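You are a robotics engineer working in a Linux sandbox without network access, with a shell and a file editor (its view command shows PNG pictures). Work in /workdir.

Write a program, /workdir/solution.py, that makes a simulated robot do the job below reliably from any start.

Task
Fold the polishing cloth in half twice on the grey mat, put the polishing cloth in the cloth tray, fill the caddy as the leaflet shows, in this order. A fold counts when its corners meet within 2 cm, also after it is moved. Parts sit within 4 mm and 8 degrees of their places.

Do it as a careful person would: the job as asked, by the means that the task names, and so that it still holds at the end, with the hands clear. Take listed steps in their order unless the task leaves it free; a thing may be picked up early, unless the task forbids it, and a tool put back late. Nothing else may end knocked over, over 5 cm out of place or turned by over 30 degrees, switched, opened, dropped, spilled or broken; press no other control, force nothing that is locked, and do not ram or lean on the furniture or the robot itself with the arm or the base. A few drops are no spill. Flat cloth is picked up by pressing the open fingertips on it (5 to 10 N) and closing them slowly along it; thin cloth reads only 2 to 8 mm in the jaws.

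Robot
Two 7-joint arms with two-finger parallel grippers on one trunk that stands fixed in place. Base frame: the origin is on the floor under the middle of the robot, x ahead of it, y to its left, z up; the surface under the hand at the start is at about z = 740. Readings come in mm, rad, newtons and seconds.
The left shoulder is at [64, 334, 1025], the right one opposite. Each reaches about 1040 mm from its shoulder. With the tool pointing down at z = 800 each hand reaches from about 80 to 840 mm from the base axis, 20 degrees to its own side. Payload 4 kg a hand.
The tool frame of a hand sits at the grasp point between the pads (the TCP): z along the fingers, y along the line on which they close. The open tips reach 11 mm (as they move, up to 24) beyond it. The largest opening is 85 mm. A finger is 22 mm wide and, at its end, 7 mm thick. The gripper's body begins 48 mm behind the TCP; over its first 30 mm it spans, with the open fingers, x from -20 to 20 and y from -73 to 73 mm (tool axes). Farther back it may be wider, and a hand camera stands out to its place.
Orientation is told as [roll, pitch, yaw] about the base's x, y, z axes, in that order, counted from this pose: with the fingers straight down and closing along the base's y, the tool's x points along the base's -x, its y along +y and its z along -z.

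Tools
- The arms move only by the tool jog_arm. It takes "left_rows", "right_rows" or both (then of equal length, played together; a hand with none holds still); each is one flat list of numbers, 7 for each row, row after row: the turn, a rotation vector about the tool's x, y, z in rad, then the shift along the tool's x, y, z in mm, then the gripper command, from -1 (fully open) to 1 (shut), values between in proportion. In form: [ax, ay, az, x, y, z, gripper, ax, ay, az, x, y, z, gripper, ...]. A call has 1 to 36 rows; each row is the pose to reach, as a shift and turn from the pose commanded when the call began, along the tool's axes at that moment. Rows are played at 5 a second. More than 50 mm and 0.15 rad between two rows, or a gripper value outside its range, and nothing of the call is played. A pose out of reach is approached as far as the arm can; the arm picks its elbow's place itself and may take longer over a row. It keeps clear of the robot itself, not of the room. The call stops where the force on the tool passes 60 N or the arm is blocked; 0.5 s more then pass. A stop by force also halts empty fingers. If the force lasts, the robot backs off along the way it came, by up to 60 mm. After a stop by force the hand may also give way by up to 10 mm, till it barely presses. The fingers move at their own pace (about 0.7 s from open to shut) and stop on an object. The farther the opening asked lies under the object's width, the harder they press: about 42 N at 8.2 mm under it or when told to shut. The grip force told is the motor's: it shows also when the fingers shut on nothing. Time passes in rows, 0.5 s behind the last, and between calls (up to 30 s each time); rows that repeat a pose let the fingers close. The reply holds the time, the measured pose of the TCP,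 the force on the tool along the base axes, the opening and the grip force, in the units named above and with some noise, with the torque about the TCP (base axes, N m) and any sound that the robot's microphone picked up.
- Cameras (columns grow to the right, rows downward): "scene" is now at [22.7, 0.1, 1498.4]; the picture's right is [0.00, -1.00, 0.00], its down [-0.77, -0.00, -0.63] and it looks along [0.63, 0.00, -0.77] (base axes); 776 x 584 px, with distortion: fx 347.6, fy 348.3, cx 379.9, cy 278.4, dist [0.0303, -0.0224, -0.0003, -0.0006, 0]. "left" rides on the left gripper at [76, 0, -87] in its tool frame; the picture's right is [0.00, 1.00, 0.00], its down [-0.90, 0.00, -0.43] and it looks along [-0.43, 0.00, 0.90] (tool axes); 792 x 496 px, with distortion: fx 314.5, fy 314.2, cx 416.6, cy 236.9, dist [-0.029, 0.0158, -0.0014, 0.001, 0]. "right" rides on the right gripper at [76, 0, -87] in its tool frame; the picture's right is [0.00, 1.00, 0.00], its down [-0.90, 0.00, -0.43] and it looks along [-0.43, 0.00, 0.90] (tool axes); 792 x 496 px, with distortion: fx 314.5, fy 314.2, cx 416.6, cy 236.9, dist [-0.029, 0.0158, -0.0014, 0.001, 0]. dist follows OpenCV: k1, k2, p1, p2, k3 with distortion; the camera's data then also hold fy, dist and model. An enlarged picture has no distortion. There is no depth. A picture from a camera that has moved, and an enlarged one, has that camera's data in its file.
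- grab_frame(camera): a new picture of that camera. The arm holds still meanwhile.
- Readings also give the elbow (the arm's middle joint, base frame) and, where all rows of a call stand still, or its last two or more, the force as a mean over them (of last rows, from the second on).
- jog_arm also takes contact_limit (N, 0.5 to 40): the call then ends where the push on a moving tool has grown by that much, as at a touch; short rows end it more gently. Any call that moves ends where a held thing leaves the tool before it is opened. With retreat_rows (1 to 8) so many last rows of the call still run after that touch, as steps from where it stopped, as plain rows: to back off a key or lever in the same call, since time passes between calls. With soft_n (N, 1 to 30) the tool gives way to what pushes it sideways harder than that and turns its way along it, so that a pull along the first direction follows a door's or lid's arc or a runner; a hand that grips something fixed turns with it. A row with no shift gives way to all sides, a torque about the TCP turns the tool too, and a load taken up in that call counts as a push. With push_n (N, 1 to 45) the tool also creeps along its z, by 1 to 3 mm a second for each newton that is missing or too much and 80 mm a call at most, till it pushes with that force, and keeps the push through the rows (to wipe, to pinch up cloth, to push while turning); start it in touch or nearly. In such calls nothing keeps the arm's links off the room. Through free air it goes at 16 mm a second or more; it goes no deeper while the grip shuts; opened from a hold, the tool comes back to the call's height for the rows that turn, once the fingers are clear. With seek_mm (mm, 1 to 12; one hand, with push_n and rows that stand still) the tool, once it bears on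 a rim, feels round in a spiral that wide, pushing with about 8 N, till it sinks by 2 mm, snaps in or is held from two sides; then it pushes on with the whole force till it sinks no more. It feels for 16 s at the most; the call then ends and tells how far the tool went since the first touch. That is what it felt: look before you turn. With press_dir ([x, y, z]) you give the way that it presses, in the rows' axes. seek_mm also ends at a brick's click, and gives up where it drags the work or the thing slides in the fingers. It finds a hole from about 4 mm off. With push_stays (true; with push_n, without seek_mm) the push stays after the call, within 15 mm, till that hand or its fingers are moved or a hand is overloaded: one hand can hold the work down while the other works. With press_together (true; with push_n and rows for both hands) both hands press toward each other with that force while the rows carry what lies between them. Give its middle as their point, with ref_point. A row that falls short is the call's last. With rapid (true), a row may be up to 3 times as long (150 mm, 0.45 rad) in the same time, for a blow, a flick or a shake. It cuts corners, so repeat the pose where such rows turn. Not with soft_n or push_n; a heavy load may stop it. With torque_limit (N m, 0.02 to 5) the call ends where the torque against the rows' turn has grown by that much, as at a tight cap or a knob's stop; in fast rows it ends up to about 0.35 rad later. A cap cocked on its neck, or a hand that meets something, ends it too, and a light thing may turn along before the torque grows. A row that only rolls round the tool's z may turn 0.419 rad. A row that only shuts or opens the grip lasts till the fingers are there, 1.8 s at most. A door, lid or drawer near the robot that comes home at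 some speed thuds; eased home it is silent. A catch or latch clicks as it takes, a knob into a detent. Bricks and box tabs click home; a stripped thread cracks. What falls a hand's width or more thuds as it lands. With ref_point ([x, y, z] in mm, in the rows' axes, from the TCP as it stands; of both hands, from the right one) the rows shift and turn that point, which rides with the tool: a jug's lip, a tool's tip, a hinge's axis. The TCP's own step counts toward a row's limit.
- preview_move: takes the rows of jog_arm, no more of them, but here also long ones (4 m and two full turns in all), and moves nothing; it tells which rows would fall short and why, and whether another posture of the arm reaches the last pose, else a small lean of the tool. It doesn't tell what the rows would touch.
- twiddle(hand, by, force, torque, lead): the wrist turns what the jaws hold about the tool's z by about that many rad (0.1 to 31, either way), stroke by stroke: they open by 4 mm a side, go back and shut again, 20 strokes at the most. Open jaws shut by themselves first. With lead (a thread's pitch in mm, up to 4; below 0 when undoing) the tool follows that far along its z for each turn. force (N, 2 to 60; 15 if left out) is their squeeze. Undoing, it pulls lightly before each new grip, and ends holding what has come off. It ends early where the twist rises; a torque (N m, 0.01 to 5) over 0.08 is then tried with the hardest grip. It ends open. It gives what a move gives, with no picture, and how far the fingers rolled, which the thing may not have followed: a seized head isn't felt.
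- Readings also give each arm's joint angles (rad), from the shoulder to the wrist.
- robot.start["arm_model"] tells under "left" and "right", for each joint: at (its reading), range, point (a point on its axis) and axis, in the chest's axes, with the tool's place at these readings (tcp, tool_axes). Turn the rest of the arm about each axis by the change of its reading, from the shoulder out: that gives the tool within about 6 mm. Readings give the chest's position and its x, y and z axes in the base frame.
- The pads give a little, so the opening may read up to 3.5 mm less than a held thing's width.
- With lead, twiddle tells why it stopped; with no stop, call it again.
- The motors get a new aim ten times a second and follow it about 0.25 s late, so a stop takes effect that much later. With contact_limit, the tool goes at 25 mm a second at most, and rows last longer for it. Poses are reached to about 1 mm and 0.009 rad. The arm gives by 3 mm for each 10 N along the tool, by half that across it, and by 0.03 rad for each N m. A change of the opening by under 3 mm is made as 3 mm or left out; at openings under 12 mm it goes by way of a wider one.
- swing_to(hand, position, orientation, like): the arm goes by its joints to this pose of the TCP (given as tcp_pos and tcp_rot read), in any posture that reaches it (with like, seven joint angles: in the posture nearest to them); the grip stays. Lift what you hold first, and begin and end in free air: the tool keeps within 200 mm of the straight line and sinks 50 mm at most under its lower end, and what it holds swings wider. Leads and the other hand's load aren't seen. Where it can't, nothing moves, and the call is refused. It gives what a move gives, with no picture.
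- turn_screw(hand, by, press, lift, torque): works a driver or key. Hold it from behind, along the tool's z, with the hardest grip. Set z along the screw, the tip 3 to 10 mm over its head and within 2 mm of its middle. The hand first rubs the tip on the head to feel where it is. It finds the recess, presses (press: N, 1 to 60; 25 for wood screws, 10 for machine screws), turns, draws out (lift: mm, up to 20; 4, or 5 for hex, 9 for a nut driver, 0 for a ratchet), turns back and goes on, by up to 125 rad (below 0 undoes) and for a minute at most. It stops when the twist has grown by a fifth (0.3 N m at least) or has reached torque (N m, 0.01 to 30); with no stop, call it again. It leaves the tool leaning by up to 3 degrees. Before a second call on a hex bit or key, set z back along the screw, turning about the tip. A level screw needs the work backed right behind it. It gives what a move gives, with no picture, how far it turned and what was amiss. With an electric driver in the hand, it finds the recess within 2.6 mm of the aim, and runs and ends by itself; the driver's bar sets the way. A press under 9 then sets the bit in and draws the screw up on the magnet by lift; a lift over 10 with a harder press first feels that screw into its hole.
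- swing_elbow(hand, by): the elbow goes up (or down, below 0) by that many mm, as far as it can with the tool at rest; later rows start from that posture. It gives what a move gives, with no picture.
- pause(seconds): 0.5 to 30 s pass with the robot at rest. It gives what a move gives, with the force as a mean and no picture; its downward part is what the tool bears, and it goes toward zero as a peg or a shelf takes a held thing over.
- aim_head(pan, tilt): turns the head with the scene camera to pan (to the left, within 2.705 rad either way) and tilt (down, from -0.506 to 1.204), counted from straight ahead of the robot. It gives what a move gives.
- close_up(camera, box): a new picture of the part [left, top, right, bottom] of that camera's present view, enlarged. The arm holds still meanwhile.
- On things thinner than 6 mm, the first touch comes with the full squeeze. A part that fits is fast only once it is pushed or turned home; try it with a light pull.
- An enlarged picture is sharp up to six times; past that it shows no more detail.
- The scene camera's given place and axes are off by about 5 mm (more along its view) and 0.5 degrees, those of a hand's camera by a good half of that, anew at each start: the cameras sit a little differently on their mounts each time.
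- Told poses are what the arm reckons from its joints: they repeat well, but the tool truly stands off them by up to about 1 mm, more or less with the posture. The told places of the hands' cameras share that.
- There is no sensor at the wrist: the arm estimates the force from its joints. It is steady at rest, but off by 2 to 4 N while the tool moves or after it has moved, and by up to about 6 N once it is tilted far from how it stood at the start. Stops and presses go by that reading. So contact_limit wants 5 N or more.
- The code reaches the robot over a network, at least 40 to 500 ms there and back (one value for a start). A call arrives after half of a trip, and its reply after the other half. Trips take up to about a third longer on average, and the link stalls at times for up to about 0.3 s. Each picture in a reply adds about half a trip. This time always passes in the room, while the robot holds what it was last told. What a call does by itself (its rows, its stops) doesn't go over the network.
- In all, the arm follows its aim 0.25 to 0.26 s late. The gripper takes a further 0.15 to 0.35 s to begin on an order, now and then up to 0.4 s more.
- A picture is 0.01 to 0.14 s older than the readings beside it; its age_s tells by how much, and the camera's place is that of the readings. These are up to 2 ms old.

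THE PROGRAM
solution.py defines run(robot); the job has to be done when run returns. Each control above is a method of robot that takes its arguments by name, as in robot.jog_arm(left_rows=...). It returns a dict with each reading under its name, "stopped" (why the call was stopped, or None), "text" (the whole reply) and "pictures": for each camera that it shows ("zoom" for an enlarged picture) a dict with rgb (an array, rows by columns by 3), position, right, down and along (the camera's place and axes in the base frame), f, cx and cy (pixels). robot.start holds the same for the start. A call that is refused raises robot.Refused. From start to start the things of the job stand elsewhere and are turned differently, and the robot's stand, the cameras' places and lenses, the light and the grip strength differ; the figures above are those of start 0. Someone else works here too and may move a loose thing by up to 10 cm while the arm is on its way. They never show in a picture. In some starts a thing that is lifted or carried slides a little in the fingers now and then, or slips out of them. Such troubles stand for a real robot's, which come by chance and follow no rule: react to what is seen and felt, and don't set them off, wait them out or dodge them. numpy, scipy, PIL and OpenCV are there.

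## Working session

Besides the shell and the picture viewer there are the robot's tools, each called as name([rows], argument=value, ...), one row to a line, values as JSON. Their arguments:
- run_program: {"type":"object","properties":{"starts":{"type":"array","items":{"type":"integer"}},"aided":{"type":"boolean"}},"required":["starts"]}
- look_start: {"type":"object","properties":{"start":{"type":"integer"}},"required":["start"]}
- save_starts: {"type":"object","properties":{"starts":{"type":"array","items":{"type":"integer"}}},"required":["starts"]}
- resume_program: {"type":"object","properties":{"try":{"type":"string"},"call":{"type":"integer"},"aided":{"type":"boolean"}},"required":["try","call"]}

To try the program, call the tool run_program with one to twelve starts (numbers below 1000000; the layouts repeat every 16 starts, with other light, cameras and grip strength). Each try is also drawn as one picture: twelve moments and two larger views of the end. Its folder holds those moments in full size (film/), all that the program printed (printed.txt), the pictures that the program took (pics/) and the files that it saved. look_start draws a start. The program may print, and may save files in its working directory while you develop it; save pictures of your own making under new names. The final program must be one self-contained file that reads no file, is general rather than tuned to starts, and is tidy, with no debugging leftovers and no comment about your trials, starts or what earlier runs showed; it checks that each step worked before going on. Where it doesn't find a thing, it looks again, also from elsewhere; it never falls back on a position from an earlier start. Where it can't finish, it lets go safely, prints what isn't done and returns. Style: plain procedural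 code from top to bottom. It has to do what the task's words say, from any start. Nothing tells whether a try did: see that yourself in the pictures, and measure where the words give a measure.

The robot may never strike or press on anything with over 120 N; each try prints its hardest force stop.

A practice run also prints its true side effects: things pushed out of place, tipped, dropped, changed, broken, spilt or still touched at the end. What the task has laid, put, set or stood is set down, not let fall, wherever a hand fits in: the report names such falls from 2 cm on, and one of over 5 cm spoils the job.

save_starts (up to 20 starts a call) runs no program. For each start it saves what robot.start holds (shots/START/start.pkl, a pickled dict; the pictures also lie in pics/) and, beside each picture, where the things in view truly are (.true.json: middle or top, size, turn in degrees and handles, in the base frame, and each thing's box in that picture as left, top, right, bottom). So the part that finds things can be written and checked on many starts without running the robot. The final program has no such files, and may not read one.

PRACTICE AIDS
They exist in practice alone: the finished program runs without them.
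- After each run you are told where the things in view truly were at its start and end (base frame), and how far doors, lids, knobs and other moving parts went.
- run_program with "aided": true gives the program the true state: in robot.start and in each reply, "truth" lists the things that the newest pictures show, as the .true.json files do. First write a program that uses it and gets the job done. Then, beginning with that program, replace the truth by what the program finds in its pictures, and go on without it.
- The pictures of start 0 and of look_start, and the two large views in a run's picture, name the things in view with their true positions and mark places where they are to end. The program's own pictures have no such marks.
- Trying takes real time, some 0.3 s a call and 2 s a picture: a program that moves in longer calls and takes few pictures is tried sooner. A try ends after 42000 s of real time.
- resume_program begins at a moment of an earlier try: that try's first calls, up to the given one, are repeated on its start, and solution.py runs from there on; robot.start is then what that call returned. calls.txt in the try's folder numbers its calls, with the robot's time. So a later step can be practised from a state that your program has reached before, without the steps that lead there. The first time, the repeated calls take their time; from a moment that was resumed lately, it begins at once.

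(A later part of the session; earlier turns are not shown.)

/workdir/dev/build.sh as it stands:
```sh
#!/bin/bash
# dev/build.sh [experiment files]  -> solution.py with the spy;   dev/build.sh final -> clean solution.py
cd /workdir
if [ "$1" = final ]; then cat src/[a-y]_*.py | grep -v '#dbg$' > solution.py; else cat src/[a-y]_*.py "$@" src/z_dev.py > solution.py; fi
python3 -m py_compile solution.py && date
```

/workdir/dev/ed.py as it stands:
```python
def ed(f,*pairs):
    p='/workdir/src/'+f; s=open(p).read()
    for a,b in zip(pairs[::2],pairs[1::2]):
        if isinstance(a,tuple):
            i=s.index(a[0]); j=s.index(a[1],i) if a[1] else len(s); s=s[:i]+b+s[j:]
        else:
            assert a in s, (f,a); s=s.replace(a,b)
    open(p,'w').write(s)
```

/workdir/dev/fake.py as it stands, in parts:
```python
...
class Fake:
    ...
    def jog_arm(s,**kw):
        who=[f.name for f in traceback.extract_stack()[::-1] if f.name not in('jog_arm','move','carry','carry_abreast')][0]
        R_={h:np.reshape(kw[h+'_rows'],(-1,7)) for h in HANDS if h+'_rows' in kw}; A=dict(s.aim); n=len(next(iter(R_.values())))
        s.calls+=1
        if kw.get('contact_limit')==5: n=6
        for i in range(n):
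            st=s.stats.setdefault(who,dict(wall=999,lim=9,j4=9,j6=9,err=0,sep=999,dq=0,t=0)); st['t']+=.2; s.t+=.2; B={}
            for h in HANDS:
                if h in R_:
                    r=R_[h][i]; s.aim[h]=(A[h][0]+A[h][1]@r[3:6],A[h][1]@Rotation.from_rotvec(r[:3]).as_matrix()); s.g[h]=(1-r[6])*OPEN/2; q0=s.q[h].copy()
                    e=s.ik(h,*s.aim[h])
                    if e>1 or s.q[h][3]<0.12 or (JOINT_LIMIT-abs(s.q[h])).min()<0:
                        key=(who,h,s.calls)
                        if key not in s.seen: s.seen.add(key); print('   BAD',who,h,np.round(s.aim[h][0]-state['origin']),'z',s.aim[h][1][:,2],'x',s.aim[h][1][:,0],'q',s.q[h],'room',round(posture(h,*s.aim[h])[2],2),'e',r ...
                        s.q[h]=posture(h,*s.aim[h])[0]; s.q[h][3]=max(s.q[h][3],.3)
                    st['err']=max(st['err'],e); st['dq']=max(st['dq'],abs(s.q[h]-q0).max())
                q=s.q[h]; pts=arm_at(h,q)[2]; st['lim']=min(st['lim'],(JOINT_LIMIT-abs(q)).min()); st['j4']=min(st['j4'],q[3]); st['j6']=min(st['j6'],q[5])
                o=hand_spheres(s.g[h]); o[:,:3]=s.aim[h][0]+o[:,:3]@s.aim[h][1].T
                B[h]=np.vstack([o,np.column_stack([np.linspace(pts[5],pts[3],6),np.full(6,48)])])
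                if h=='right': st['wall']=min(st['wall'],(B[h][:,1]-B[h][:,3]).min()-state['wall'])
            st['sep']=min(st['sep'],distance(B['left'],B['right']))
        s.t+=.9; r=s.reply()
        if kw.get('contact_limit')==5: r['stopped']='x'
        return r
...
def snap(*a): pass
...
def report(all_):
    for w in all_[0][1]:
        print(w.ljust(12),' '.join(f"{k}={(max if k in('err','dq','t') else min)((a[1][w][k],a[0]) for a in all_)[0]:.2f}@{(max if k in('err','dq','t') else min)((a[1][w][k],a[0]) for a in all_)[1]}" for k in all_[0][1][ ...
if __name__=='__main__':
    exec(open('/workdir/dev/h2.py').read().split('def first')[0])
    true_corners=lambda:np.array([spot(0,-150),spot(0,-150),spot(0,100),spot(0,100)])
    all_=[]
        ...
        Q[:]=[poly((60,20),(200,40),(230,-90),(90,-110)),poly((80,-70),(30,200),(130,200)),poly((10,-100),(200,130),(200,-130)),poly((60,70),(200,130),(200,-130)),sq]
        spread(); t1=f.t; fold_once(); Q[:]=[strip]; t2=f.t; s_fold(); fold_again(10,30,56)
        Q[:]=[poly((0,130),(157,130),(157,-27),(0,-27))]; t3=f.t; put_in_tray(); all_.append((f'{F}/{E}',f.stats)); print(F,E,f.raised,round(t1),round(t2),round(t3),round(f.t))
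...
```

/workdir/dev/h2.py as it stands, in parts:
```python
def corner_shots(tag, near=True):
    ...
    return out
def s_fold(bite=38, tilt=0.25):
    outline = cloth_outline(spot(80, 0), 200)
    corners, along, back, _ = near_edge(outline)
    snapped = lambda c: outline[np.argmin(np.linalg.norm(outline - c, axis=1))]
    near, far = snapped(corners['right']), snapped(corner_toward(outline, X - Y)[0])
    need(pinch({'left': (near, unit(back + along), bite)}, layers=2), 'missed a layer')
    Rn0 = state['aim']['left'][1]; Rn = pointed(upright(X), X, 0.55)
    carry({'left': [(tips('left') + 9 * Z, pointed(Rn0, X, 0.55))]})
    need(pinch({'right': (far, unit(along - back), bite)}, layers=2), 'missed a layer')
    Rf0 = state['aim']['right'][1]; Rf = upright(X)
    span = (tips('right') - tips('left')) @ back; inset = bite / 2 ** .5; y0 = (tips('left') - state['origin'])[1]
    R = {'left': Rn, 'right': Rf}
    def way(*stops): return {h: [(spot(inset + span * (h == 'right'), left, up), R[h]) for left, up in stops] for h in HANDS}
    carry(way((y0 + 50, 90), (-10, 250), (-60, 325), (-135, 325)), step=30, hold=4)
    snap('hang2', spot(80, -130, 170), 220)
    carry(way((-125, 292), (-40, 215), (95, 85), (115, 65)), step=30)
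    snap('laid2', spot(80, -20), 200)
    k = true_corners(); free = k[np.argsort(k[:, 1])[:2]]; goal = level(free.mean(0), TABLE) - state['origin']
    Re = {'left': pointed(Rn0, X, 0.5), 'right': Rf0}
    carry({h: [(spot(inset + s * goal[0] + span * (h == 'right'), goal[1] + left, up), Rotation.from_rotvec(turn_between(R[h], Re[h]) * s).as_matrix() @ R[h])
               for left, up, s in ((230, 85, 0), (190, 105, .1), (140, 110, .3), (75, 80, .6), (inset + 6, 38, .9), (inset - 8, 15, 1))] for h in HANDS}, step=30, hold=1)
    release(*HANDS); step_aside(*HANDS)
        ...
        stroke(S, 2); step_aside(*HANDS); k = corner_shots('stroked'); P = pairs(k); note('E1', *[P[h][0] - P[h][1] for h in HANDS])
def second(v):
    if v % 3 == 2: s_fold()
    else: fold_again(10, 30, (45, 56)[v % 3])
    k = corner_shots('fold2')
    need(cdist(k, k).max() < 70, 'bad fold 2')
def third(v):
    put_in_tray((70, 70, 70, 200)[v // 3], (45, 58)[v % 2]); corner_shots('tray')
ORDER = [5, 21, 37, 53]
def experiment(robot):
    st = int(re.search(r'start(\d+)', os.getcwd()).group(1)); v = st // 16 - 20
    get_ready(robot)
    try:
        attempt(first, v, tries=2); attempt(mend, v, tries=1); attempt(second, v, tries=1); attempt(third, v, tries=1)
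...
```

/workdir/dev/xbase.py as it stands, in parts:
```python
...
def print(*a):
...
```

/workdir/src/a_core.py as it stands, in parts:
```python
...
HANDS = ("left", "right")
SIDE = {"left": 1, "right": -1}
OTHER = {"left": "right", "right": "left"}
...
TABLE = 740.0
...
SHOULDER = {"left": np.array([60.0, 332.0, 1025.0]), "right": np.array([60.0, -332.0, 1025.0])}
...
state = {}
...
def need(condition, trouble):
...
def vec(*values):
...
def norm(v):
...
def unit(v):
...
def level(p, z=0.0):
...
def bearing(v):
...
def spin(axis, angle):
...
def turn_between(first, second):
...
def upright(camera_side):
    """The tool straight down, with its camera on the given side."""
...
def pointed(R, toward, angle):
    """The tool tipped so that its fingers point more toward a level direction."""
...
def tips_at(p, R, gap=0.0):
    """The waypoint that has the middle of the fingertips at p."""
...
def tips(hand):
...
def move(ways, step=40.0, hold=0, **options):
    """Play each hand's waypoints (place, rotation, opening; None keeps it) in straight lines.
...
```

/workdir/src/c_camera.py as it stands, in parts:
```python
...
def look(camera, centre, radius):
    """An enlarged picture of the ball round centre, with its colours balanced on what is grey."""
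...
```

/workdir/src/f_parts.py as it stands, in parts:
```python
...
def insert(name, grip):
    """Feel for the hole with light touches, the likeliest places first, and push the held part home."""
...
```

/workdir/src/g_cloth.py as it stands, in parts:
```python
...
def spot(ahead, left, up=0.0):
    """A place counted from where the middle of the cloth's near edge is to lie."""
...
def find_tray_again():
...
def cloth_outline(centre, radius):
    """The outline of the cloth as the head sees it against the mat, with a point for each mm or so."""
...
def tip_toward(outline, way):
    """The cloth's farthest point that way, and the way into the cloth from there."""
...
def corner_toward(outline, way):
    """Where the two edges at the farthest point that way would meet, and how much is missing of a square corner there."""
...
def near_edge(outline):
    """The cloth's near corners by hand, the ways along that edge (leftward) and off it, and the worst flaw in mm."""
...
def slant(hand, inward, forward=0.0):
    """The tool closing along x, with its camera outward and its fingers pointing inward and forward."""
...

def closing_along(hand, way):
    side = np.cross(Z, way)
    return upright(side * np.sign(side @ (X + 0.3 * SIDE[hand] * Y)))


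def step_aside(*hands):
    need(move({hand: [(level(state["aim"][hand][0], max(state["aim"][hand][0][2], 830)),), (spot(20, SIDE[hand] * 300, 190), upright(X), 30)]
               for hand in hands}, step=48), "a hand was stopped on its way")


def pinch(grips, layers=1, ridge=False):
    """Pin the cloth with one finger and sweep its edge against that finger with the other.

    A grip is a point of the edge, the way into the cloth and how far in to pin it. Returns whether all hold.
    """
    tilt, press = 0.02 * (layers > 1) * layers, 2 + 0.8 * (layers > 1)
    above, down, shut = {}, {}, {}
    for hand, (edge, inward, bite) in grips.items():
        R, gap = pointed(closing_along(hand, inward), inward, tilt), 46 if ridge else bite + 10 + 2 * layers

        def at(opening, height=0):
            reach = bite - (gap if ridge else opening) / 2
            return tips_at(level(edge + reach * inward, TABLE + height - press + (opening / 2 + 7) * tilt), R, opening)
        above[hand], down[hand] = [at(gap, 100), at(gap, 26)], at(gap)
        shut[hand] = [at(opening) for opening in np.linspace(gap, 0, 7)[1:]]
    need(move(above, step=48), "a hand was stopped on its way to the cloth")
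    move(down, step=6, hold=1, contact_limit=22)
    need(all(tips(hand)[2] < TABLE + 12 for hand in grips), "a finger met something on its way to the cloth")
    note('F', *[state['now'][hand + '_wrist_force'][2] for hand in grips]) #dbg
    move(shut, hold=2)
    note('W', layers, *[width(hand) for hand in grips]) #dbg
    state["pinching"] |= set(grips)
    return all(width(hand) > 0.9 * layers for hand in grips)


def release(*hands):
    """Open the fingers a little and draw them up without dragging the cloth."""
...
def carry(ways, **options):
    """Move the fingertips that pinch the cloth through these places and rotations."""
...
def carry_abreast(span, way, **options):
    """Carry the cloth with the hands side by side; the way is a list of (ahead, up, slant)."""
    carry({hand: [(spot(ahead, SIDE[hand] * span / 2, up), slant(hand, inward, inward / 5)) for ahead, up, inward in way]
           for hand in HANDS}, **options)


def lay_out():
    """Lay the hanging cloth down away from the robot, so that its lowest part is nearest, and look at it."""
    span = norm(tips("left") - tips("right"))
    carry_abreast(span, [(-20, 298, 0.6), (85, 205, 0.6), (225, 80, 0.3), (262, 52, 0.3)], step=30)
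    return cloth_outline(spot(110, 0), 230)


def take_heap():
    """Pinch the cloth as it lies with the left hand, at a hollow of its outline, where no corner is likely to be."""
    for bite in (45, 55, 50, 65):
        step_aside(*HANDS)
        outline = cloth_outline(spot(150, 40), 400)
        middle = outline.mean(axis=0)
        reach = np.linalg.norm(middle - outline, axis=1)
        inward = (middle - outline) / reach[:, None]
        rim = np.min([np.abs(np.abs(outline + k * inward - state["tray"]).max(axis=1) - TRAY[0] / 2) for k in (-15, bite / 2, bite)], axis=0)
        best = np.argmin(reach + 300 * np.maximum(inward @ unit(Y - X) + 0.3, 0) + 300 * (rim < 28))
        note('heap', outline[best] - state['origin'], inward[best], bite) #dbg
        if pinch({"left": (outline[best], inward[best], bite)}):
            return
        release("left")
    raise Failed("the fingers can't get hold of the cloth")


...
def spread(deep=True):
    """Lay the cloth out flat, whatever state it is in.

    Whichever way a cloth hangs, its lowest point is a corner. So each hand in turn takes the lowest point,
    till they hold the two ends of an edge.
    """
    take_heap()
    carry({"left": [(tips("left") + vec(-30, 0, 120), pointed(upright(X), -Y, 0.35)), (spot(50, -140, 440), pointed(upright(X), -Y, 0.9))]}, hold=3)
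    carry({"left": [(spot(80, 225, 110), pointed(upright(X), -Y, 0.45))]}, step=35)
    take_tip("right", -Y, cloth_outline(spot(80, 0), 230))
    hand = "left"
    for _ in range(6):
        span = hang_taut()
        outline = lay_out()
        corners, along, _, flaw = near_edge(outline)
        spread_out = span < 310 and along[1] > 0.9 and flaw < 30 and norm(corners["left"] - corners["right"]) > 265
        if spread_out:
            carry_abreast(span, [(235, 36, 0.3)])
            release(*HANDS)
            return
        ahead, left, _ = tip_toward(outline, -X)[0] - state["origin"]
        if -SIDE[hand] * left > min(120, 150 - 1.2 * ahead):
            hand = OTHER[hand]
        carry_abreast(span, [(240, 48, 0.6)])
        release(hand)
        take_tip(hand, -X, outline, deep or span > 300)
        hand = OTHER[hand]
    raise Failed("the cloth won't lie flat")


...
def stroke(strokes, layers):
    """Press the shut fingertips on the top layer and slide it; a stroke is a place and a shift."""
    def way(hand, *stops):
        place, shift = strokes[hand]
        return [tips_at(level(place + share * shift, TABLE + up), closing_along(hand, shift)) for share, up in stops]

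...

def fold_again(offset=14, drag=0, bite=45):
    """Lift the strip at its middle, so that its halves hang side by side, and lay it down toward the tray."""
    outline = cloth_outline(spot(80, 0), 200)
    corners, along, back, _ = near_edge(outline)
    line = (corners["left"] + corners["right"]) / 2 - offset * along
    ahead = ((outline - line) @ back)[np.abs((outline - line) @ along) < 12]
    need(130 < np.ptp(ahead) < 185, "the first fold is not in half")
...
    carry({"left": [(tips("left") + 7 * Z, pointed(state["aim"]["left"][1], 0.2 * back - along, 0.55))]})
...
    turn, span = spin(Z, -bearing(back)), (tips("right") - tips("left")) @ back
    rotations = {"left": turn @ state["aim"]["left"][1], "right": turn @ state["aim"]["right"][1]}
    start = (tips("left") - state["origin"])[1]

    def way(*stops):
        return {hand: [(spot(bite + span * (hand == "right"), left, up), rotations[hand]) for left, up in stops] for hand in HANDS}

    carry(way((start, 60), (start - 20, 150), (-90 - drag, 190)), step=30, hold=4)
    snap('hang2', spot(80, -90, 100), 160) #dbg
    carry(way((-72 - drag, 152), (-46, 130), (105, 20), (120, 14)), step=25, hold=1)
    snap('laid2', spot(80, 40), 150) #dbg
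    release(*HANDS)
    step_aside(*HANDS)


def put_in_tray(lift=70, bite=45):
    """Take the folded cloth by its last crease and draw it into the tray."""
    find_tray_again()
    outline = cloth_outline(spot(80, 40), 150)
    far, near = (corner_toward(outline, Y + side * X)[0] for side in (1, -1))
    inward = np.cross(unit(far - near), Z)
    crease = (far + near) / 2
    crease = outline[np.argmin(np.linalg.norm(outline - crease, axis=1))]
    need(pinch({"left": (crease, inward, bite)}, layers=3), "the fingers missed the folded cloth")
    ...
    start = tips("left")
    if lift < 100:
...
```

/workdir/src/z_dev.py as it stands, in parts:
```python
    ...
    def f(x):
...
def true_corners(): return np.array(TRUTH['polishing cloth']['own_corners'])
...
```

```bash
cd /workdir; python3 - <<'E'
import sys; sys.path.insert(0,'dev')
from ed import ed
ed('g_cloth.py',
('    carry({hand: [(spot(ahead, SIDE[hand] * span / 2, up), slant','def lay_out'),'''    carry({hand: [(spot(ahead, SIDE[hand] * span / 2, up), slant(hand, inward, inward / 5 + max(spot(ahead, 0)[0] - 680, 0) / 400))
                  for ahead, up, inward in way] for hand in HANDS}, **options)


''',
'''        best = np.argmin(reach + 300 * np.maximum(inward @ unit(Y - X) + 0.3, 0) + 300 * (rim < 28))
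''','''        awkward = (rim < 28) | ~within_reach("left", outline + bite * inward)
        best = np.argmin(reach + 300 * np.maximum(inward @ unit(Y - X) + 0.3, 0) + 300 * awkward)
''',
'def step_aside(','''def within_reach(hand, places):
    return np.linalg.norm((places - SHOULDER[hand])[..., :2], axis=-1) < 700


def step_aside(''',
('        ahead, left, _ = tip_toward','            hand = OTHER[hand]\n        carry_abreast(span, [(240'),'''        tip, inward = tip_toward(outline, -X)
        ahead, left, _ = tip - state["origin"]
        if -SIDE[hand] * left > min(120, 150 - 1.2 * ahead) or not within_reach(hand, tip + 55 * inward):
''',
'tips_at(level(place + share * shift, TABLE + up), closing_along(hand, shift))','tips_at(level(place + share * shift, TABLE + up), upright(X))',
('def fold_again(','def put_in_tray'),'''def fold_again(offset=5, push=24, inset=6):
    """Lift the strip at its middle, so that its halves hang side by side, and lay it down toward the tray."""
    outline = cloth_outline(spot(80, 0), 200)
    corners, along, back, _ = near_edge(outline)
    line = (corners["left"] + corners["right"]) / 2 - offset * along
    ahead = ((outline - line) @ back)[np.abs((outline - line) @ along) < 25]
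    need(130 < np.ptp(ahead) < 185, "the first fold is not in half")
    near, far = line + ahead.min() * back, line + ahead.max() * back
    stroke({"left": (near + 24 * back, push * back)}, 2)
    look("left", near, 70) #dbg
    need(pinch({"left": (near + inset * back + 23 * along, -along, 46)}, ridge=True), "the fingers missed the cloth")
    look("left", near, 70) #dbg
    carry({"left": [(tips("left") + 8 * Z, pointed(state["aim"]["left"][1], back - 0.8 * along, 0.5))]})
    need(pinch({"right": (far - (inset + 3) * back + 23 * along, -along, 46)}, ridge=True), "the fingers missed the cloth")
    lay_over((tips("right") - tips("left")) @ back, inset, bearing(back))


def lay_over(span, inset, angle):
    rotations = {hand: spin(Z, -angle) @ state["aim"][hand][1] for hand in HANDS}
    start = (tips("left") - state["origin"])[1]

    def way(*stops):
        return {hand: [(spot(inset + span * (hand == "right"), left, up), rotations[hand]) for left, up in stops] for hand in HANDS}

    carry(way((start, 60), (start - 20, 140), (-110, 175)), step=30, hold=4)
    snap('hang2', spot(80, -90, 100), 160) #dbg
    carry(way((-92, 136), (-62, 112), (60, 22), (95, 13)), step=25, hold=1)
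    snap('laid2', spot(80, 40), 150) #dbg
    move({hand: (None, None, 16) for hand in HANDS}, hold=1)
    move({hand: (state["aim"][hand][0] + 26 * Y + 4 * Z,) for hand in HANDS}, step=10)
    release(*HANDS)
    step_aside(*HANDS)


''')
s=open('dev/h2.py').read()
i=s.index('def s_fold'); j=s.index('def first')
s=s[:i]+'''def sweep_lift(offset=5, bite=39):
    outline = cloth_outline(spot(80, 0), 200)
    corners, along, back, _ = near_edge(outline)
    line = (corners["left"] + corners["right"]) / 2 - offset * along
    ahead = ((outline - line) @ back)[np.abs((outline - line) @ along) < 12]
    need(pinch({"left": (line + ahead.min() * back, back, bite)}, layers=2), "the fingers missed a layer")
    carry({"left": [(tips("left") + 9 * Z, pointed(state["aim"]["left"][1], 0.45 * back - along, 0.7))]})
    need(pinch({"right": (line + ahead.max() * back, -back, bite)}, layers=2), "the fingers missed a layer")
    lay_over((tips("right") - tips("left")) @ back, bite, bearing(back))
def s_fold(flip, bite=38):
    outline = cloth_outline(spot(80, 0), 200)
    corners, along, back, _ = near_edge(outline)
    snapped = lambda c: outline[np.argmin(np.linalg.norm(outline - c, axis=1))]
    near, far = snapped(corners['left']), snapped(corner_toward(outline, X + Y)[0])
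    need(pinch({'right': (near, unit(back - along), bite)}, layers=2), 'missed a layer')
    Rn0 = state['aim']['right'][1]; Rn = pointed(upright(X), X + .5 * Y, 0.55)
    carry({'right': [(tips('right') + 9 * Z, pointed(Rn0, X + .5 * Y, 0.55))]})
    need(pinch({'left': (far, unit(-along - back), bite)}, layers=2), 'missed a layer')
    Rf0 = state['aim']['left'][1]; Rf = pointed(upright(X), -Y, 0.4)
    span = (tips('left') - tips('right')) @ back; inset = bite / 2 ** .5; y0 = (tips('left') - state['origin'])[1]
    blend = lambda A, B, s: Rotation.from_rotvec(turn_between(A, B) * s).as_matrix() @ A
    if flip:
        R = {h: state['aim'][h][1] for h in HANDS}; Re = {'right': pointed(spin(Z, -np.pi / 2) @ Rn0, X + Y, 0.55), 'left': pointed(upright(X), -Y, 0.2)}
        a, b = near + inset * (back - along), corners['right'] + inset * back + (inset - 8) * along
        carry({h: [(a + (b - a) * s + span * back * (h == 'left') + up * Z, blend(R[h], Re[h], s))
                   for s, up in ((.1, 40), (.3, 90), (.5, 112), (.7, 88), (.88, 40), (1, 15))] for h in HANDS}, step=30, hold=1)
        release(*HANDS); step_aside(*HANDS); corner_shots('flipped')
        d = unit(back + along); stroke({'right': (corners['right'] + 55 * d, -50 * d)}, 5); step_aside('right')
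        return
    R = {'right': Rn, 'left': Rf}
    def way(*stops): return {h: [(spot(inset + span * (h == 'left'), left, up), R[h]) for left, up in stops] for h in HANDS}
    carry(way((y0 - 50, 90), (10, 250), (60, 325), (140, 325)), step=30, hold=4)
    snap('hang2', spot(80, 140, 170), 220)
    carry(way((130, 292), (45, 215), (-90, 85), (-105, 68)), step=30)
    snap('laid2', spot(80, 20), 200)
    k = true_corners(); free = k[np.argsort(-k[:, 1])[:2]]; goal = level(free.mean(0), TABLE) - state['origin']
    Re = {'right': pointed(Rn0, X + .5 * Y, 0.5), 'left': Rf0}
    carry({h: [(spot(inset + s * goal[0] + span * (h == 'left'), goal[1] - left, up), blend(R[h], Re[h], s))
               for left, up, s in ((230, 85, 0), (190, 105, .1), (140, 110, .3), (75, 80, .6), (inset + 6, 38, .9), (inset - 8, 15, 1))] for h in HANDS}, step=30, hold=1)
    release(*HANDS); step_aside(*HANDS)
def hang_in_tray(bite):
    find_tray_again()
    outline = cloth_outline(spot(80, 40), 150)
    far, near = (corner_toward(outline, -Y + side * X)[0] for side in (1, -1))
    crease = outline[np.argmin(np.linalg.norm(outline - (far + near) / 2, axis=1))]
    need(pinch({"left": (crease, -np.cross(unit(far - near), Z), bite)}, layers=3), "the fingers missed the folded cloth")
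    R, T, s = upright(X), state['tray'], tips('left')
    carry({'left': [(s + vec(0, 30, 100), R), (s + vec(0, 50, 185), R), (T + vec(0, 72, 185), R)]}, hold=3)
    snap('hang3', T + 80 * Z, 160)
    carry({'left': [(T + vec(0, 68, 128), R), (T + vec(0, bite - 85, 16), pointed(R, Y, .3))]}, step=25, hold=1)
    release('left'); move({"left": (spot(-20, 480, 200), upright(X))})
'''+s[j:]
i=s.index('def second'); j=s.index('ORDER')
s=s[:i]+'''def second(v):
    kind = 'RRSRFRWSRFWS'[v]
    if kind == 'R': fold_again(5, (24, 32)[v % 2], (6, 9)[v % 2])
    elif kind == 'W': sweep_lift()
    else: s_fold(kind == 'F')
    k = corner_shots('fold2')
    need(cdist(k, k).max() < 70, 'bad fold 2')
def third(v):
    if 'RRSRFRWSRFWS'[v] == 'S': hang_in_tray((45, 58)[v % 2])
    else: put_in_tray(70, (45, 58)[v % 2])
    corner_shots('tray')
'''+s[j:].replace('ORDER = [5, 21, 37, 53]\n','')
open('dev/h2.py','w').write(s)
s=open('dev/fake.py').read()
s=s.replace("s_fold(); fold_again(10,30,56)","[g() for g in (fold_again,sweep_lift)+((lambda:s_fold(0),lambda:s_fold(1),lambda:hang_in_tray(50)) if E==185 and F<400 else ())]")
s=s.replace("    all_=[]\n","    all_=[]; look=corner_shots=lambda *a:0\n").replace("spot(0,-150),spot(0,-150),spot(0,100),spot(0,100)","spot(0,150),spot(0,150),spot(0,-100),spot(0,-100)")
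s=s.replace("    for w in all_[0][1]:\n        print(w.ljust(12),' '.join(f\"{k}={(max if k in('err','dq','t') else min)((a[1][w][k],a[0]) for a in all_)[0]:.2f}@{(max if k in('err','dq','t') else min)((a[1][w][k],a[0]) for a in all_)[1]}\" for k in all_[0][1][w]))",
"""    for w in dict.fromkeys(w for a in all_ for w in a[1]):
        ex=lambda k:(max if k in('err','dq','t') else min)((a[1][w][k],a[0]) for a in all_ if w in a[1])
        print(w.ljust(22),' '.join(f"{k}={ex(k)[0]:.2f}@{ex(k)[1]}" for k in ('wall','lim','j6','sep')))""")
s=s.replace("who=[f.name for f in traceback.extract_stack()[::-1] if f.name not in('jog_arm','move','carry','carry_abreast')][0]","who='<'.join([f.name for f in traceback.extract_stack()[::-1] if f.name not in('jog_arm','move','carry','carry_abreast')][:2]).replace('<<module>','').replace('<<listcomp>','').replace('<<lambda>','')")
open('dev/fake.py','w').write(s)
E
python3 dev/fake.py 2>&1 | cut -c1-200 | tail -50
```

```text
   BAD release<lay_over left [ -4. 129.  53.] z [ 0.37 -0.3  -0.88] x [0.93 0.06 0.37] q [ 0.53  0.57 -0.01  2.59 -3.01  0.52  2.48] room -0.06 e 0
   BAD step_aside<lay_over left [-10. 134. 111.] z [ 0.37 -0.3  -0.88] x [0.93 0.06 0.37] q [ 0.52  0.31 -0.01  2.56 -2.85  0.23  2.31] room -0.03 e 0
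   BAD s_fold right [  16. -111.   88.] z [ 0.47  0.23 -0.85] x [ 0.88 -0.06  0.47] q [ 0.88  0.46  0.29  2.55  0.07 -0.39 -0.73] room -0.01 e 0
   BAD s_fold right [ 16.   5. 130.] z [ 0.46  0.22 -0.86] x [0.85 0.17 0.5 ] q [ 1.43  0.45  0.63  2.24  2.51 -0.04  3.07] room 0.06 e 0
   BAD s_fold right [ 15. 112.  43.] z [ 0.48  0.2  -0.85] x [0.64 0.59 0.5 ] q [ 1.47  0.79  0.5   2.    1.5   0.03 -1.97] room 0.16 e 2
   BAD release<s_fold right [  19. -146.   39.] z [ 0.35  0.35 -0.87] x [ 0.71 -0.71  0.  ] q [ 0.31  0.64 -0.    2.56 -2.71  0.56  1.62] room -0.03 e 0
   BAD release<s_fold right [  17. -148.   51.] z [ 0.35  0.35 -0.87] x [ 0.71 -0.71  0.  ] q [ 0.29  0.59 -0.02  2.56 -2.68  0.51  1.59] room -0.03 e 0
   BAD step_aside<s_fold right [  13. -183.  125.] z [ 0.26  0.31 -0.92] x [ 0.81 -0.59  0.03] q [-0.17  0.38 -0.48  2.47 -1.83  0.06  0.94] room 0.08 e 24
303 185 0 94 124 292 309
   BAD step_aside<lay_over left [ 25. 159. 115.] z [ 0.25 -0.57 -0.78] x [ 0.2   0.82 -0.53] q [-0.18  0.51 -0.23  2.32  1.62 -0.49 -3.15] room 0.2 e 0
353 185 0 94 124 291 309
353 135 0 94 124 197 214
353 85 0 94 124 198 214
403 185 0 94 124 198 214
403 135 0 94 124 198 214
   BAD pinch<take_heap left [138.  14. 117.] z [ 0.  0. -1.] x [0.99 0.14 0.  ] q [ 0.62  1.34 -0.13  0.08  0.13  1.72 -0.77] room -0.1 e 1
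   BAD pinch<take_heap left [141.  -4.  22.] z [ 0.  0. -1.] x [0.99 0.14 0.  ] q [ 0.64  1.48  0.01  0.06 -0.01  1.6  -0.78] room -0.1 e 1
453 85 0 88 118 192 208
step_aside<take_heap   wall=96.35@303/185 lim=0.26@253/135 j6=0.89@303/185 sep=481.00@253/135
pinch<take_heap        wall=114.10@303/185 lim=0.28@453/85 j6=0.80@303/185 sep=189.54@253/135
spread                 wall=92.26@453/85 lim=0.48@253/135 j6=0.62@253/135 sep=110.44@403/135
pinch<take_tip         wall=92.26@453/85 lim=0.49@253/135 j6=0.60@253/135 sep=64.60@403/135
hang_taut<spread       wall=81.57@303/185 lim=0.47@453/85 j6=0.61@253/135 sep=36.00@403/135
lay_out<spread         wall=84.89@303/185 lim=0.44@253/135 j6=0.74@253/135 sep=147.61@403/185
release<spread         wall=92.26@453/85 lim=0.86@353/85 j6=0.64@253/135 sep=147.59@403/135
step_aside<fold_once   wall=125.50@453/85 lim=0.30@253/135 j6=0.50@303/185 sep=159.96@403/135
pinch<fold_once        wall=144.68@453/85 lim=0.31@253/135 j6=0.35@253/135 sep=172.75@303/185
fold_once              wall=92.40@303/185 lim=0.25@253/135 j6=0.24@303/185 sep=194.97@303/185
lay_out<fold_once      wall=94.60@303/185 lim=0.45@303/185 j6=0.79@253/135 sep=256.74@303/185
release<fold_once      wall=177.42@303/185 lim=0.26@253/135 j6=0.25@303/185 sep=234.24@403/185
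stroke<fold_again      wall=125.50@453/85 lim=0.48@253/135 j6=0.63@303/185 sep=185.95@403/185
pinch<fold_again       wall=125.50@453/85 lim=0.20@303/185 j6=-0.36@303/185 sep=50.24@303/185
fold_again             wall=125.50@453/85 lim=0.20@303/185 j6=-0.36@303/185 sep=199.95@403/135
lay_over<fold_again    wall=227.23@303/185 lim=-0.06@303/185 j6=-0.53@303/185 sep=50.77@303/185
release<lay_over       wall=364.56@403/185 lim=-0.06@303/185 j6=-0.82@253/135 sep=15.08@303/185
step_aside<lay_over    wall=125.50@453/85 lim=-0.03@303/185 j6=-0.95@303/185 sep=25.56@403/135
pinch<sweep_lift       wall=125.50@453/85 lim=0.15@303/185 j6=-0.92@303/185 sep=29.91@303/185
sweep_lift             wall=125.50@453/85 lim=0.15@303/185 j6=-0.67@253/135 sep=219.67@403/135
lay_over<sweep_lift    wall=265.00@453/85 lim=0.01@303/185 j6=-0.83@253/135 sep=26.28@303/185
pinch<put_in_tray      wall=63.38@353/185 lim=0.43@303/185 j6=0.52@303/185 sep=298.79@353/185
put_in_tray            wall=63.38@353/185 lim=0.45@253/135 j6=0.38@253/135 sep=323.40@353/185
release<put_in_tray    wall=63.38@353/185 lim=0.48@253/135 j6=0.62@253/135 sep=597.06@253/135
pinch<s_fold           wall=80.06@303/185 lim=0.48@303/185 j6=-0.00@303/185 sep=-3.82@303/185
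s_fold                 wall=57.76@353/185 lim=-0.03@303/185 j6=-0.64@303/185 sep=23.79@303/185
release<s_fold         wall=56.74@353/185 lim=-0.03@303/185 j6=-0.40@353/185 sep=47.30@303/185
step_aside<s_fold      wall=57.93@353/185 lim=0.00@303/185 j6=-0.11@353/185 sep=39.29@303/185
stroke<s_fold          wall=77.72@353/185 lim=0.37@303/185 j6=0.39@303/185 sep=309.04@353/185
pinch<hang_in_tray     wall=63.38@353/185 lim=0.48@303/185 j6=0.88@303/185 sep=34.72@303/185
hang_in_tray           wall=63.38@353/185 lim=0.47@303/185 j6=0.75@303/185 sep=83.94@303/185
release<hang_in_tray   wall=63.38@353/185 lim=0.48@303/185 j6=0.75@303/185 sep=367.21@303/185
```

```bash
cd /workdir; python3 - <<'E'
import sys; sys.path.insert(0,'dev')
from ed import ed
ed('g_cloth.py',
('def closing_along(','def within_reach'),'''def closing_along(hand, way):
    """The tool straight down and closing that way, with its camera much as it is, else away from the robot."""
    side, camera = np.cross(Z, way), state["aim"][hand][1][:, 0]
    return upright(side * np.sign(side @ (camera if camera[0] < -0.9 else X + 0.3 * SIDE[hand] * Y)))


''',
'''        R, gap = pointed(closing_along(hand, inward), inward, tilt), 46 if ridge else bite + 10 + 2 * layers
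''','''        R, gap = closing_along(hand, inward), 46 if ridge else bite + 10 + 2 * layers
        stretch = level(edge + bite * inward - SHOULDER[hand])
        R = pointed(pointed(R, inward, tilt), R[:, 0], np.clip((norm(stretch) - 705) / 250, 0, 0.2) * np.sign(stretch @ R[:, 0]))
''',
('def step_aside(','def pinch('),'''def step_aside(*hands):
    """Take the hands up and out to their own sides; a camera that faces the robot comes round by the inside."""
    ways = {}
    for hand in hands:
        p, R = state["aim"][hand]
        aside = spot(20, SIDE[hand] * 300, 190)
        ways[hand] = [(level(p, max(p[2], 830)),), (aside, upright(-SIDE[hand] * Y if R[0, 0] < -0.7 else X), 30), (aside, upright(X))]
    need(move(ways, step=48), "a hand was stopped on its way")


''',
'tips_at(level(place + share * shift, TABLE + up), upright(X))','tips_at(level(place + share * shift, TABLE + up), closing_along(hand, Y))',
('    stroke({"left": (near + 24','    start = (tips("left")'),'''    move({"right": [(spot(20, -230, 170), upright(Y)), (spot(20, -120, 150), upright(-X + 0.1 * Y))]})
    stroke({"right": (near + 24 * back, push * back)}, 2)
    look("right", near, 70) #dbg
    move({"right": (spot(10, -170, 130),)})
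    need(pinch({"left": (far - (inset + 3) * back + 23 * along, -along, 46)}, ridge=True), "the fingers missed the cloth")
    carry({"left": [(tips("left") + 6 * Z, pointed(state["aim"]["left"][1], -along, 0.4))]})
    need(pinch({"right": (near + inset * back + 23 * along, -along, 46)}, ridge=True), "the fingers missed the cloth")
    look("right", near, 70) #dbg
    lay_over((tips("left") - tips("right")) @ back, inset, bearing(back))


def lay_over(span, inset, angle):
    rotations = {hand: spin(Z, -angle) @ state["aim"][hand][1] for hand in HANDS}
''',
'spot(inset + span * (hand == "right"), left, up), rotations[hand])','spot(inset + span * (hand == "left"), left, up), rotations[hand])',
)
s=open('dev/h2.py').read()
i=s.index('    need(pinch({"left": (line + ahead.min()'); j=s.index('def hang_in_tray')
s=s[:i]+'''    need(pinch({"left": (line + ahead.max() * back, -back, bite)}, layers=2), "the fingers missed a layer")
    carry({"left": [(tips("left") + 9 * Z, pointed(state["aim"]["left"][1], -0.3 * back - along, 0.75))]})
    need(pinch({"right": (line + ahead.min() * back, back, bite)}, layers=2), "the fingers missed a layer")
    lay_over((tips("left") - tips("right")) @ back, bite, bearing(back))
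def s_fold(bite=38):
    outline = cloth_outline(spot(80, 0), 200)
    corners, along, back, _ = near_edge(outline)
    snapped = lambda c: outline[np.argmin(np.linalg.norm(outline - c, axis=1))]
    near, far = snapped(corners['left']), snapped(corner_toward(outline, X + Y)[0])
    need(pinch({'left': (far, unit(-along - back), bite)}, layers=2), 'missed a layer')
    R = {'left': pointed(state['aim']['left'][1], -X - .5 * Y, 0.6)}
    carry({'left': [(tips('left') + 9 * Z, R['left'])]})
    need(pinch({'right': (near, unit(back - along), bite)}, layers=2), 'missed a layer')
    R['right'] = state['aim']['right'][1]
    span = (tips('left') - tips('right')) @ back; inset = bite / 2 ** .5; y0 = (tips('left') - state['origin'])[1]
    def way(*stops): return {h: [(spot(inset + span * (h == 'left'), left, up), R[h]) for left, up in stops] for h in HANDS}
    carry(way((y0 - 50, 90), (10, 250), (60, 322), (140, 322)), step=30, hold=4)
    snap('hang2', spot(80, 140, 170), 220)
    carry(way((130, 290), (45, 215), (-90, 85), (-105, 68)), step=30)
    snap('laid2', spot(80, 20), 200)
    k = true_corners(); free = k[np.argsort(-k[:, 1])[:2]]; goal = level(free.mean(0), TABLE) - state['origin']
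    carry({h: [(spot(inset + s * goal[0] + span * (h == 'left'), goal[1] - left, up), R[h])
               for left, up, s in ((230, 85, 0), (190, 105, .1), (140, 110, .3), (75, 80, .6), (inset + 6, 38, .9), (inset - 8, 15, 1))] for h in HANDS}, step=30, hold=1)
    release(*HANDS); step_aside(*HANDS)
'''+s[j:]
s=s.replace("'RRSRFRWSRFWS'","'RRSRWRWSRRWR'").replace("s_fold(kind == 'F')","s_fold()").replace("fold_again(5, (24, 32)[v % 2], (6, 9)[v % 2])","fold_again(5, (20, 30)[v % 2], (4, 8)[v % 2])")
open('dev/h2.py','w').write(s)
s=open('dev/fake.py').read()
s=s.replace("(lambda:s_fold(0),lambda:s_fold(1),lambda:hang_in_tray(50)) if E==185 and F<400","(s_fold,lambda:hang_in_tray(50),lambda:step_aside('left')) if E==185 and F<350")
open('dev/fake.py','w').write(s)
E
python3 dev/fake.py 2>&1 | cut -c1-200 | tail -50
```

```text
253 135 0 94 125 208 224
   BAD s_fold left [143.  67. 341.] z [-0.53 -0.28 -0.8 ] x [ 0.66 -0.73 -0.18] q [ 0.09  1.03 -1.08  0.5   0.27  2.1  -0.01] room -0.09 e 0
   BAD s_fold left [143. 142. 325.] z [-0.53 -0.28 -0.8 ] x [ 0.66 -0.73 -0.18] q [ 0.17  0.83  0.    0.72 -0.43  2.08  0.5 ] room -0.03 e 0
303 185 0 94 124 267 283
353 185 0 94 125 208 224
353 135 0 94 125 208 224
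353 85 0 95 125 208 224
403 185 0 95 125 208 224
403 135 0 95 125 208 224
   BAD pinch<sweep_lift left [145.  -4. 119.] z [-0.04 -0.05 -1.  ] x [ 0.    1.   -0.05] q [ 0.58  1.57  0.12 -0.46 -0.2   2.03 -2.23] room -0.1 e 37
   BAD pinch<sweep_lift left [145.  -4.  40.] z [-0.04 -0.05 -1.  ] x [-0.    1.   -0.05] q [ 0.61  1.45  0.    0.09 -0.07  1.61 -2.18] room -0.1 e 6
   BAD pinch<sweep_lift left [141.  -4.  20.] z [-0.04 -0.05 -1.  ] x [-0.    1.   -0.05] q [ 0.61  1.48  0.    0.08 -0.07  1.59 -2.18] room -0.1 e 2
453 85 0 89 119 202 218
step_aside<take_heap   wall=96.35@303/185 lim=0.26@253/135 j6=0.89@303/185 sep=481.00@253/135
pinch<take_heap        wall=114.10@303/185 lim=0.48@253/135 j6=0.80@303/185 sep=175.55@453/85
spread                 wall=92.26@453/85 lim=0.48@253/135 j6=0.62@253/135 sep=110.44@453/85
pinch<take_tip         wall=92.26@453/85 lim=0.49@253/135 j6=0.60@253/135 sep=64.60@403/135
hang_taut<spread       wall=81.57@303/185 lim=0.47@453/85 j6=0.61@253/135 sep=36.00@403/135
lay_out<spread         wall=84.89@303/185 lim=0.44@253/135 j6=0.74@253/135 sep=147.61@403/185
release<spread         wall=92.26@453/85 lim=0.86@353/85 j6=0.64@253/135 sep=147.59@403/135
step_aside<fold_once   wall=125.50@453/85 lim=0.30@253/135 j6=0.50@303/185 sep=159.96@403/135
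pinch<fold_once        wall=144.68@453/85 lim=0.31@253/135 j6=0.35@253/135 sep=172.75@303/185
fold_once              wall=92.40@303/185 lim=0.25@253/135 j6=0.24@303/185 sep=194.97@303/185
lay_out<fold_once      wall=94.60@303/185 lim=0.45@303/185 j6=0.79@253/135 sep=256.74@303/185
release<fold_once      wall=177.42@303/185 lim=0.26@253/135 j6=0.25@303/185 sep=234.24@403/185
fold_again             wall=96.77@403/185 lim=0.31@353/85 j6=0.48@303/185 sep=121.20@453/85
stroke<fold_again      wall=152.49@403/185 lim=0.49@303/185 j6=0.55@253/135 sep=189.57@403/185
pinch<fold_again       wall=96.77@403/185 lim=0.31@353/85 j6=0.48@303/185 sep=35.04@453/85
lay_over<fold_again    wall=121.68@403/185 lim=0.40@353/85 j6=0.48@453/85 sep=35.43@453/85
release<lay_over       wall=295.00@403/185 lim=0.75@303/185 j6=0.48@453/85 sep=14.86@403/185
step_aside<lay_over    wall=94.73@403/185 lim=0.46@253/135 j6=0.61@453/85 sep=25.66@403/185
pinch<sweep_lift       wall=125.50@453/85 lim=0.28@453/85 j6=0.49@253/135 sep=30.47@403/185
sweep_lift             wall=125.50@453/85 lim=0.48@253/135 j6=0.67@303/185 sep=236.89@253/135
lay_over<sweep_lift    wall=233.19@303/185 lim=0.57@253/135 j6=0.59@253/135 sep=25.83@403/185
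pinch<put_in_tray      wall=125.50@453/85 lim=0.48@253/135 j6=0.52@303/185 sep=298.79@303/185
put_in_tray            wall=125.50@453/85 lim=0.46@253/135 j6=0.39@253/135 sep=323.40@303/185
release<put_in_tray    wall=125.50@453/85 lim=0.48@253/135 j6=0.69@253/135 sep=597.06@253/135
pinch<s_fold           wall=125.50@303/185 lim=0.48@303/185 j6=0.85@303/185 sep=48.71@303/185
s_fold                 wall=125.50@303/185 lim=-0.09@303/185 j6=0.65@303/185 sep=16.11@303/185
release<s_fold         wall=347.78@303/185 lim=0.43@303/185 j6=0.89@303/185 sep=49.98@303/185
step_aside<s_fold      wall=125.50@303/185 lim=0.43@303/185 j6=0.84@303/185 sep=21.83@303/185
pinch<hang_in_tray     wall=125.50@303/185 lim=0.48@303/185 j6=0.88@303/185 sep=34.73@303/185
hang_in_tray           wall=125.50@303/185 lim=0.46@303/185 j6=0.75@303/185 sep=83.95@303/185
release<hang_in_tray   wall=125.50@303/185 lim=0.48@303/185 j6=0.76@303/185 sep=364.89@303/185
step_aside             wall=125.50@303/185 lim=0.44@303/185 j6=0.89@303/185 sep=481.00@303/185
```

```bash
cd /workdir; python3 - <<'E'
import sys; sys.path.insert(0,'dev')
from ed import ed
ed('g_cloth.py','pointed(state["aim"]["left"][1], -along, 0.4))]})','pointed(closing_along("left", along), -along, 0.4))]})')
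s=open('dev/h2.py').read()
s=s.replace("    R['right'] = state['aim']['right'][1]\n","    R = {'right': pointed(state['aim']['right'][1], Y + .3 * X, .35), 'left': pointed(Rf, -.55 * X - Y, .62)}\n").replace("    R = {'left': pointed(state['aim']['left'][1], -X - .5 * Y, 0.6)}","    Rf = state['aim']['left'][1]; R = {'left': pointed(Rf, -X - .5 * Y, 0.6)}")
s=s.replace("-0.3 * back - along, 0.75)","-0.45 * back * (state['origin'][0] < 420) - along, 0.8)")
open('dev/h2.py','w').write(s)
E
python3 dev/fake.py 2>&1 | cut -c1-200 | grep -E 'BAD|s_fold|lay_over|sweep|again'; cat dev/maps.py | head -30
```

```text
   BAD lay_over<fold_again left [148. -80. 188.] z [ 0.   -0.39 -0.92] x [ 1.  0. -0.] q [ 0.57  1.28 -0.25  0.1  -0.09  1.54 -0.62] room -0.1 e 4
   BAD lay_over<fold_again left [148. -92. 177.] z [ 0.   -0.39 -0.92] x [ 1.  0. -0.] q [ 0.6   1.3   0.    0.06 -0.33  1.55 -0.63] room -0.1 e 7
   BAD pinch<sweep_lift left [145.  -4. 119.] z [-0.04 -0.05 -1.  ] x [ 0.    1.   -0.05] q [ 0.53  1.55  0.38 -0.44 -0.48  2.   -2.3 ] room -0.1 e 37
   BAD pinch<sweep_lift left [145.  -4.  40.] z [-0.04 -0.05 -1.  ] x [-0.    1.   -0.05] q [ 0.61  1.45  0.    0.09 -0.07  1.61 -2.18] room -0.1 e 6
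   BAD pinch<sweep_lift left [141.  -4.  20.] z [-0.04 -0.05 -1.  ] x [-0.    1.   -0.05] q [ 0.61  1.48  0.    0.08 -0.07  1.59 -2.18] room -0.1 e 2
fold_again             wall=96.77@403/185 lim=0.31@353/85 j6=0.48@303/185 sep=121.54@453/85
stroke<fold_again      wall=152.49@403/185 lim=0.49@303/185 j6=0.55@253/135 sep=189.57@403/185
pinch<fold_again       wall=96.77@403/185 lim=0.31@353/85 j6=0.48@303/185 sep=67.12@403/185
lay_over<fold_again    wall=121.68@403/185 lim=0.40@353/85 j6=0.49@253/135 sep=67.34@403/185
release<lay_over       wall=295.00@403/185 lim=0.75@303/185 j6=0.50@253/135 sep=11.73@403/185
step_aside<lay_over    wall=94.73@403/185 lim=0.46@253/135 j6=0.67@253/135 sep=22.18@403/185
pinch<sweep_lift       wall=125.50@453/85 lim=0.28@453/85 j6=0.49@253/135 sep=26.93@403/185
sweep_lift             wall=125.50@453/85 lim=0.48@253/135 j6=0.60@403/135 sep=238.82@253/135
lay_over<sweep_lift    wall=233.19@303/185 lim=0.57@253/135 j6=0.59@253/135 sep=20.43@403/185
pinch<s_fold           wall=125.50@303/185 lim=0.48@303/185 j6=0.85@303/185 sep=48.71@303/185
s_fold                 wall=113.88@303/185 lim=0.30@303/185 j6=0.22@303/185 sep=35.49@303/185
release<s_fold         wall=277.85@303/185 lim=0.73@303/185 j6=0.28@303/185 sep=31.99@303/185
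step_aside<s_fold      wall=125.50@303/185 lim=0.45@303/185 j6=0.44@303/185 sep=40.36@303/185
import sys; sys.path.insert(0,'dev')
from truth import truth
import numpy as np, cv2
from montage import montage
ims=[]
for i in range(16):
    T=truth(i); s=.4
    im=np.full((340,440,3),255,np.uint8)
    P=lambda p:(int((480-p[1])*s),int((1080-p[0])*s))
    def rect(c,a,b,yaw,col,th=1):
        u=np.array([np.cos(np.radians(yaw)),np.sin(np.radians(yaw))]); v=np.array([-u[1],u[0]])
        cv2.polylines(im,[np.array([P(np.array(c[:2])+sa*a/2*u+sb*b/2*v) for sa,sb in((1,1),(1,-1),(-1,-1),(-1,1))])],True,col,th)
    m=T['grey mat']['top']; rect(m,910,690,90,(128,128,128)); rect(T['tray']['top'],230,230,0,(255,0,0),2)
    for n,col in (('cleaner bottle',(200,200,0)),('dust blower',(0,0,255)),('swab tube',(0,160,0))):
        if n in T: cv2.circle(im,P(T[n]['centre']),int(T[n]['size'][0]/2*s),col,-1)
    if 'four-hole caddy' in T: t=T['four-hole caddy']; rect(t['centre'],58,204,t['yaw'],(0,0,0),2)
    if 'lens brush' in T: t=T['lens brush']; rect(t['centre'],125,16,t['yaw'],(0,160,220),2)
    if 'polishing cloth' in T: cv2.polylines(im,[np.array([P(p) for p in T['polishing cloth']['corners']])],True,(0,200,255),2)
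    for x in range(300,1100,100): cv2.putText(im,str(x),(0,P((x,0))[1]+4),0,.35,(0,0,0))
    for y in range(-500,500,100): cv2.putText(im,str(y),(P((0,y))[0]-12,335),0,.35,(0,0,0))
    ims.append(im)
    print(i,[n for n in T],)
montage(ims,4,'view/a.png',1,list(range(16)))
```

```bash
cd /workdir; python3 - <<'E'
import sys; sys.path.insert(0,'dev')
from ed import ed
ed('g_cloth.py','pointed(closing_along("left", along), -along, 0.4))]})','pointed(closing_along("left", along), max(far[0] - 600, 0) / 250 * back - along, 0.48))]})')
E
python3 dev/fake.py 2>&1 | cut -c1-200 | grep -E 'BAD|again'
dev/build.sh dev/h2.py
```

```text
   BAD pinch<sweep_lift left [145.  -4. 119.] z [-0.04 -0.05 -1.  ] x [ 0.    1.   -0.05] q [ 0.59  1.57  0.12 -0.46 -0.19  2.03 -2.23] room -0.1 e 37
   BAD pinch<sweep_lift left [145.  -4.  40.] z [-0.04 -0.05 -1.  ] x [-0.    1.   -0.05] q [ 0.61  1.45  0.    0.09 -0.07  1.61 -2.18] room -0.1 e 6
   BAD pinch<sweep_lift left [141.  -4.  20.] z [-0.04 -0.05 -1.  ] x [-0.    1.   -0.05] q [ 0.61  1.48  0.    0.08 -0.07  1.59 -2.18] room -0.1 e 2
fold_again             wall=96.77@403/185 lim=0.31@353/85 j6=0.42@303/185 sep=120.83@453/85
stroke<fold_again      wall=152.49@403/185 lim=0.49@303/185 j6=0.55@253/135 sep=189.57@403/185
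pinch<fold_again       wall=96.77@403/185 lim=0.31@353/85 j6=0.42@303/185 sep=54.47@453/85
lay_over<fold_again    wall=121.68@403/185 lim=0.40@353/85 j6=0.44@253/135 sep=54.89@453/85
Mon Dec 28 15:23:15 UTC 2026
```

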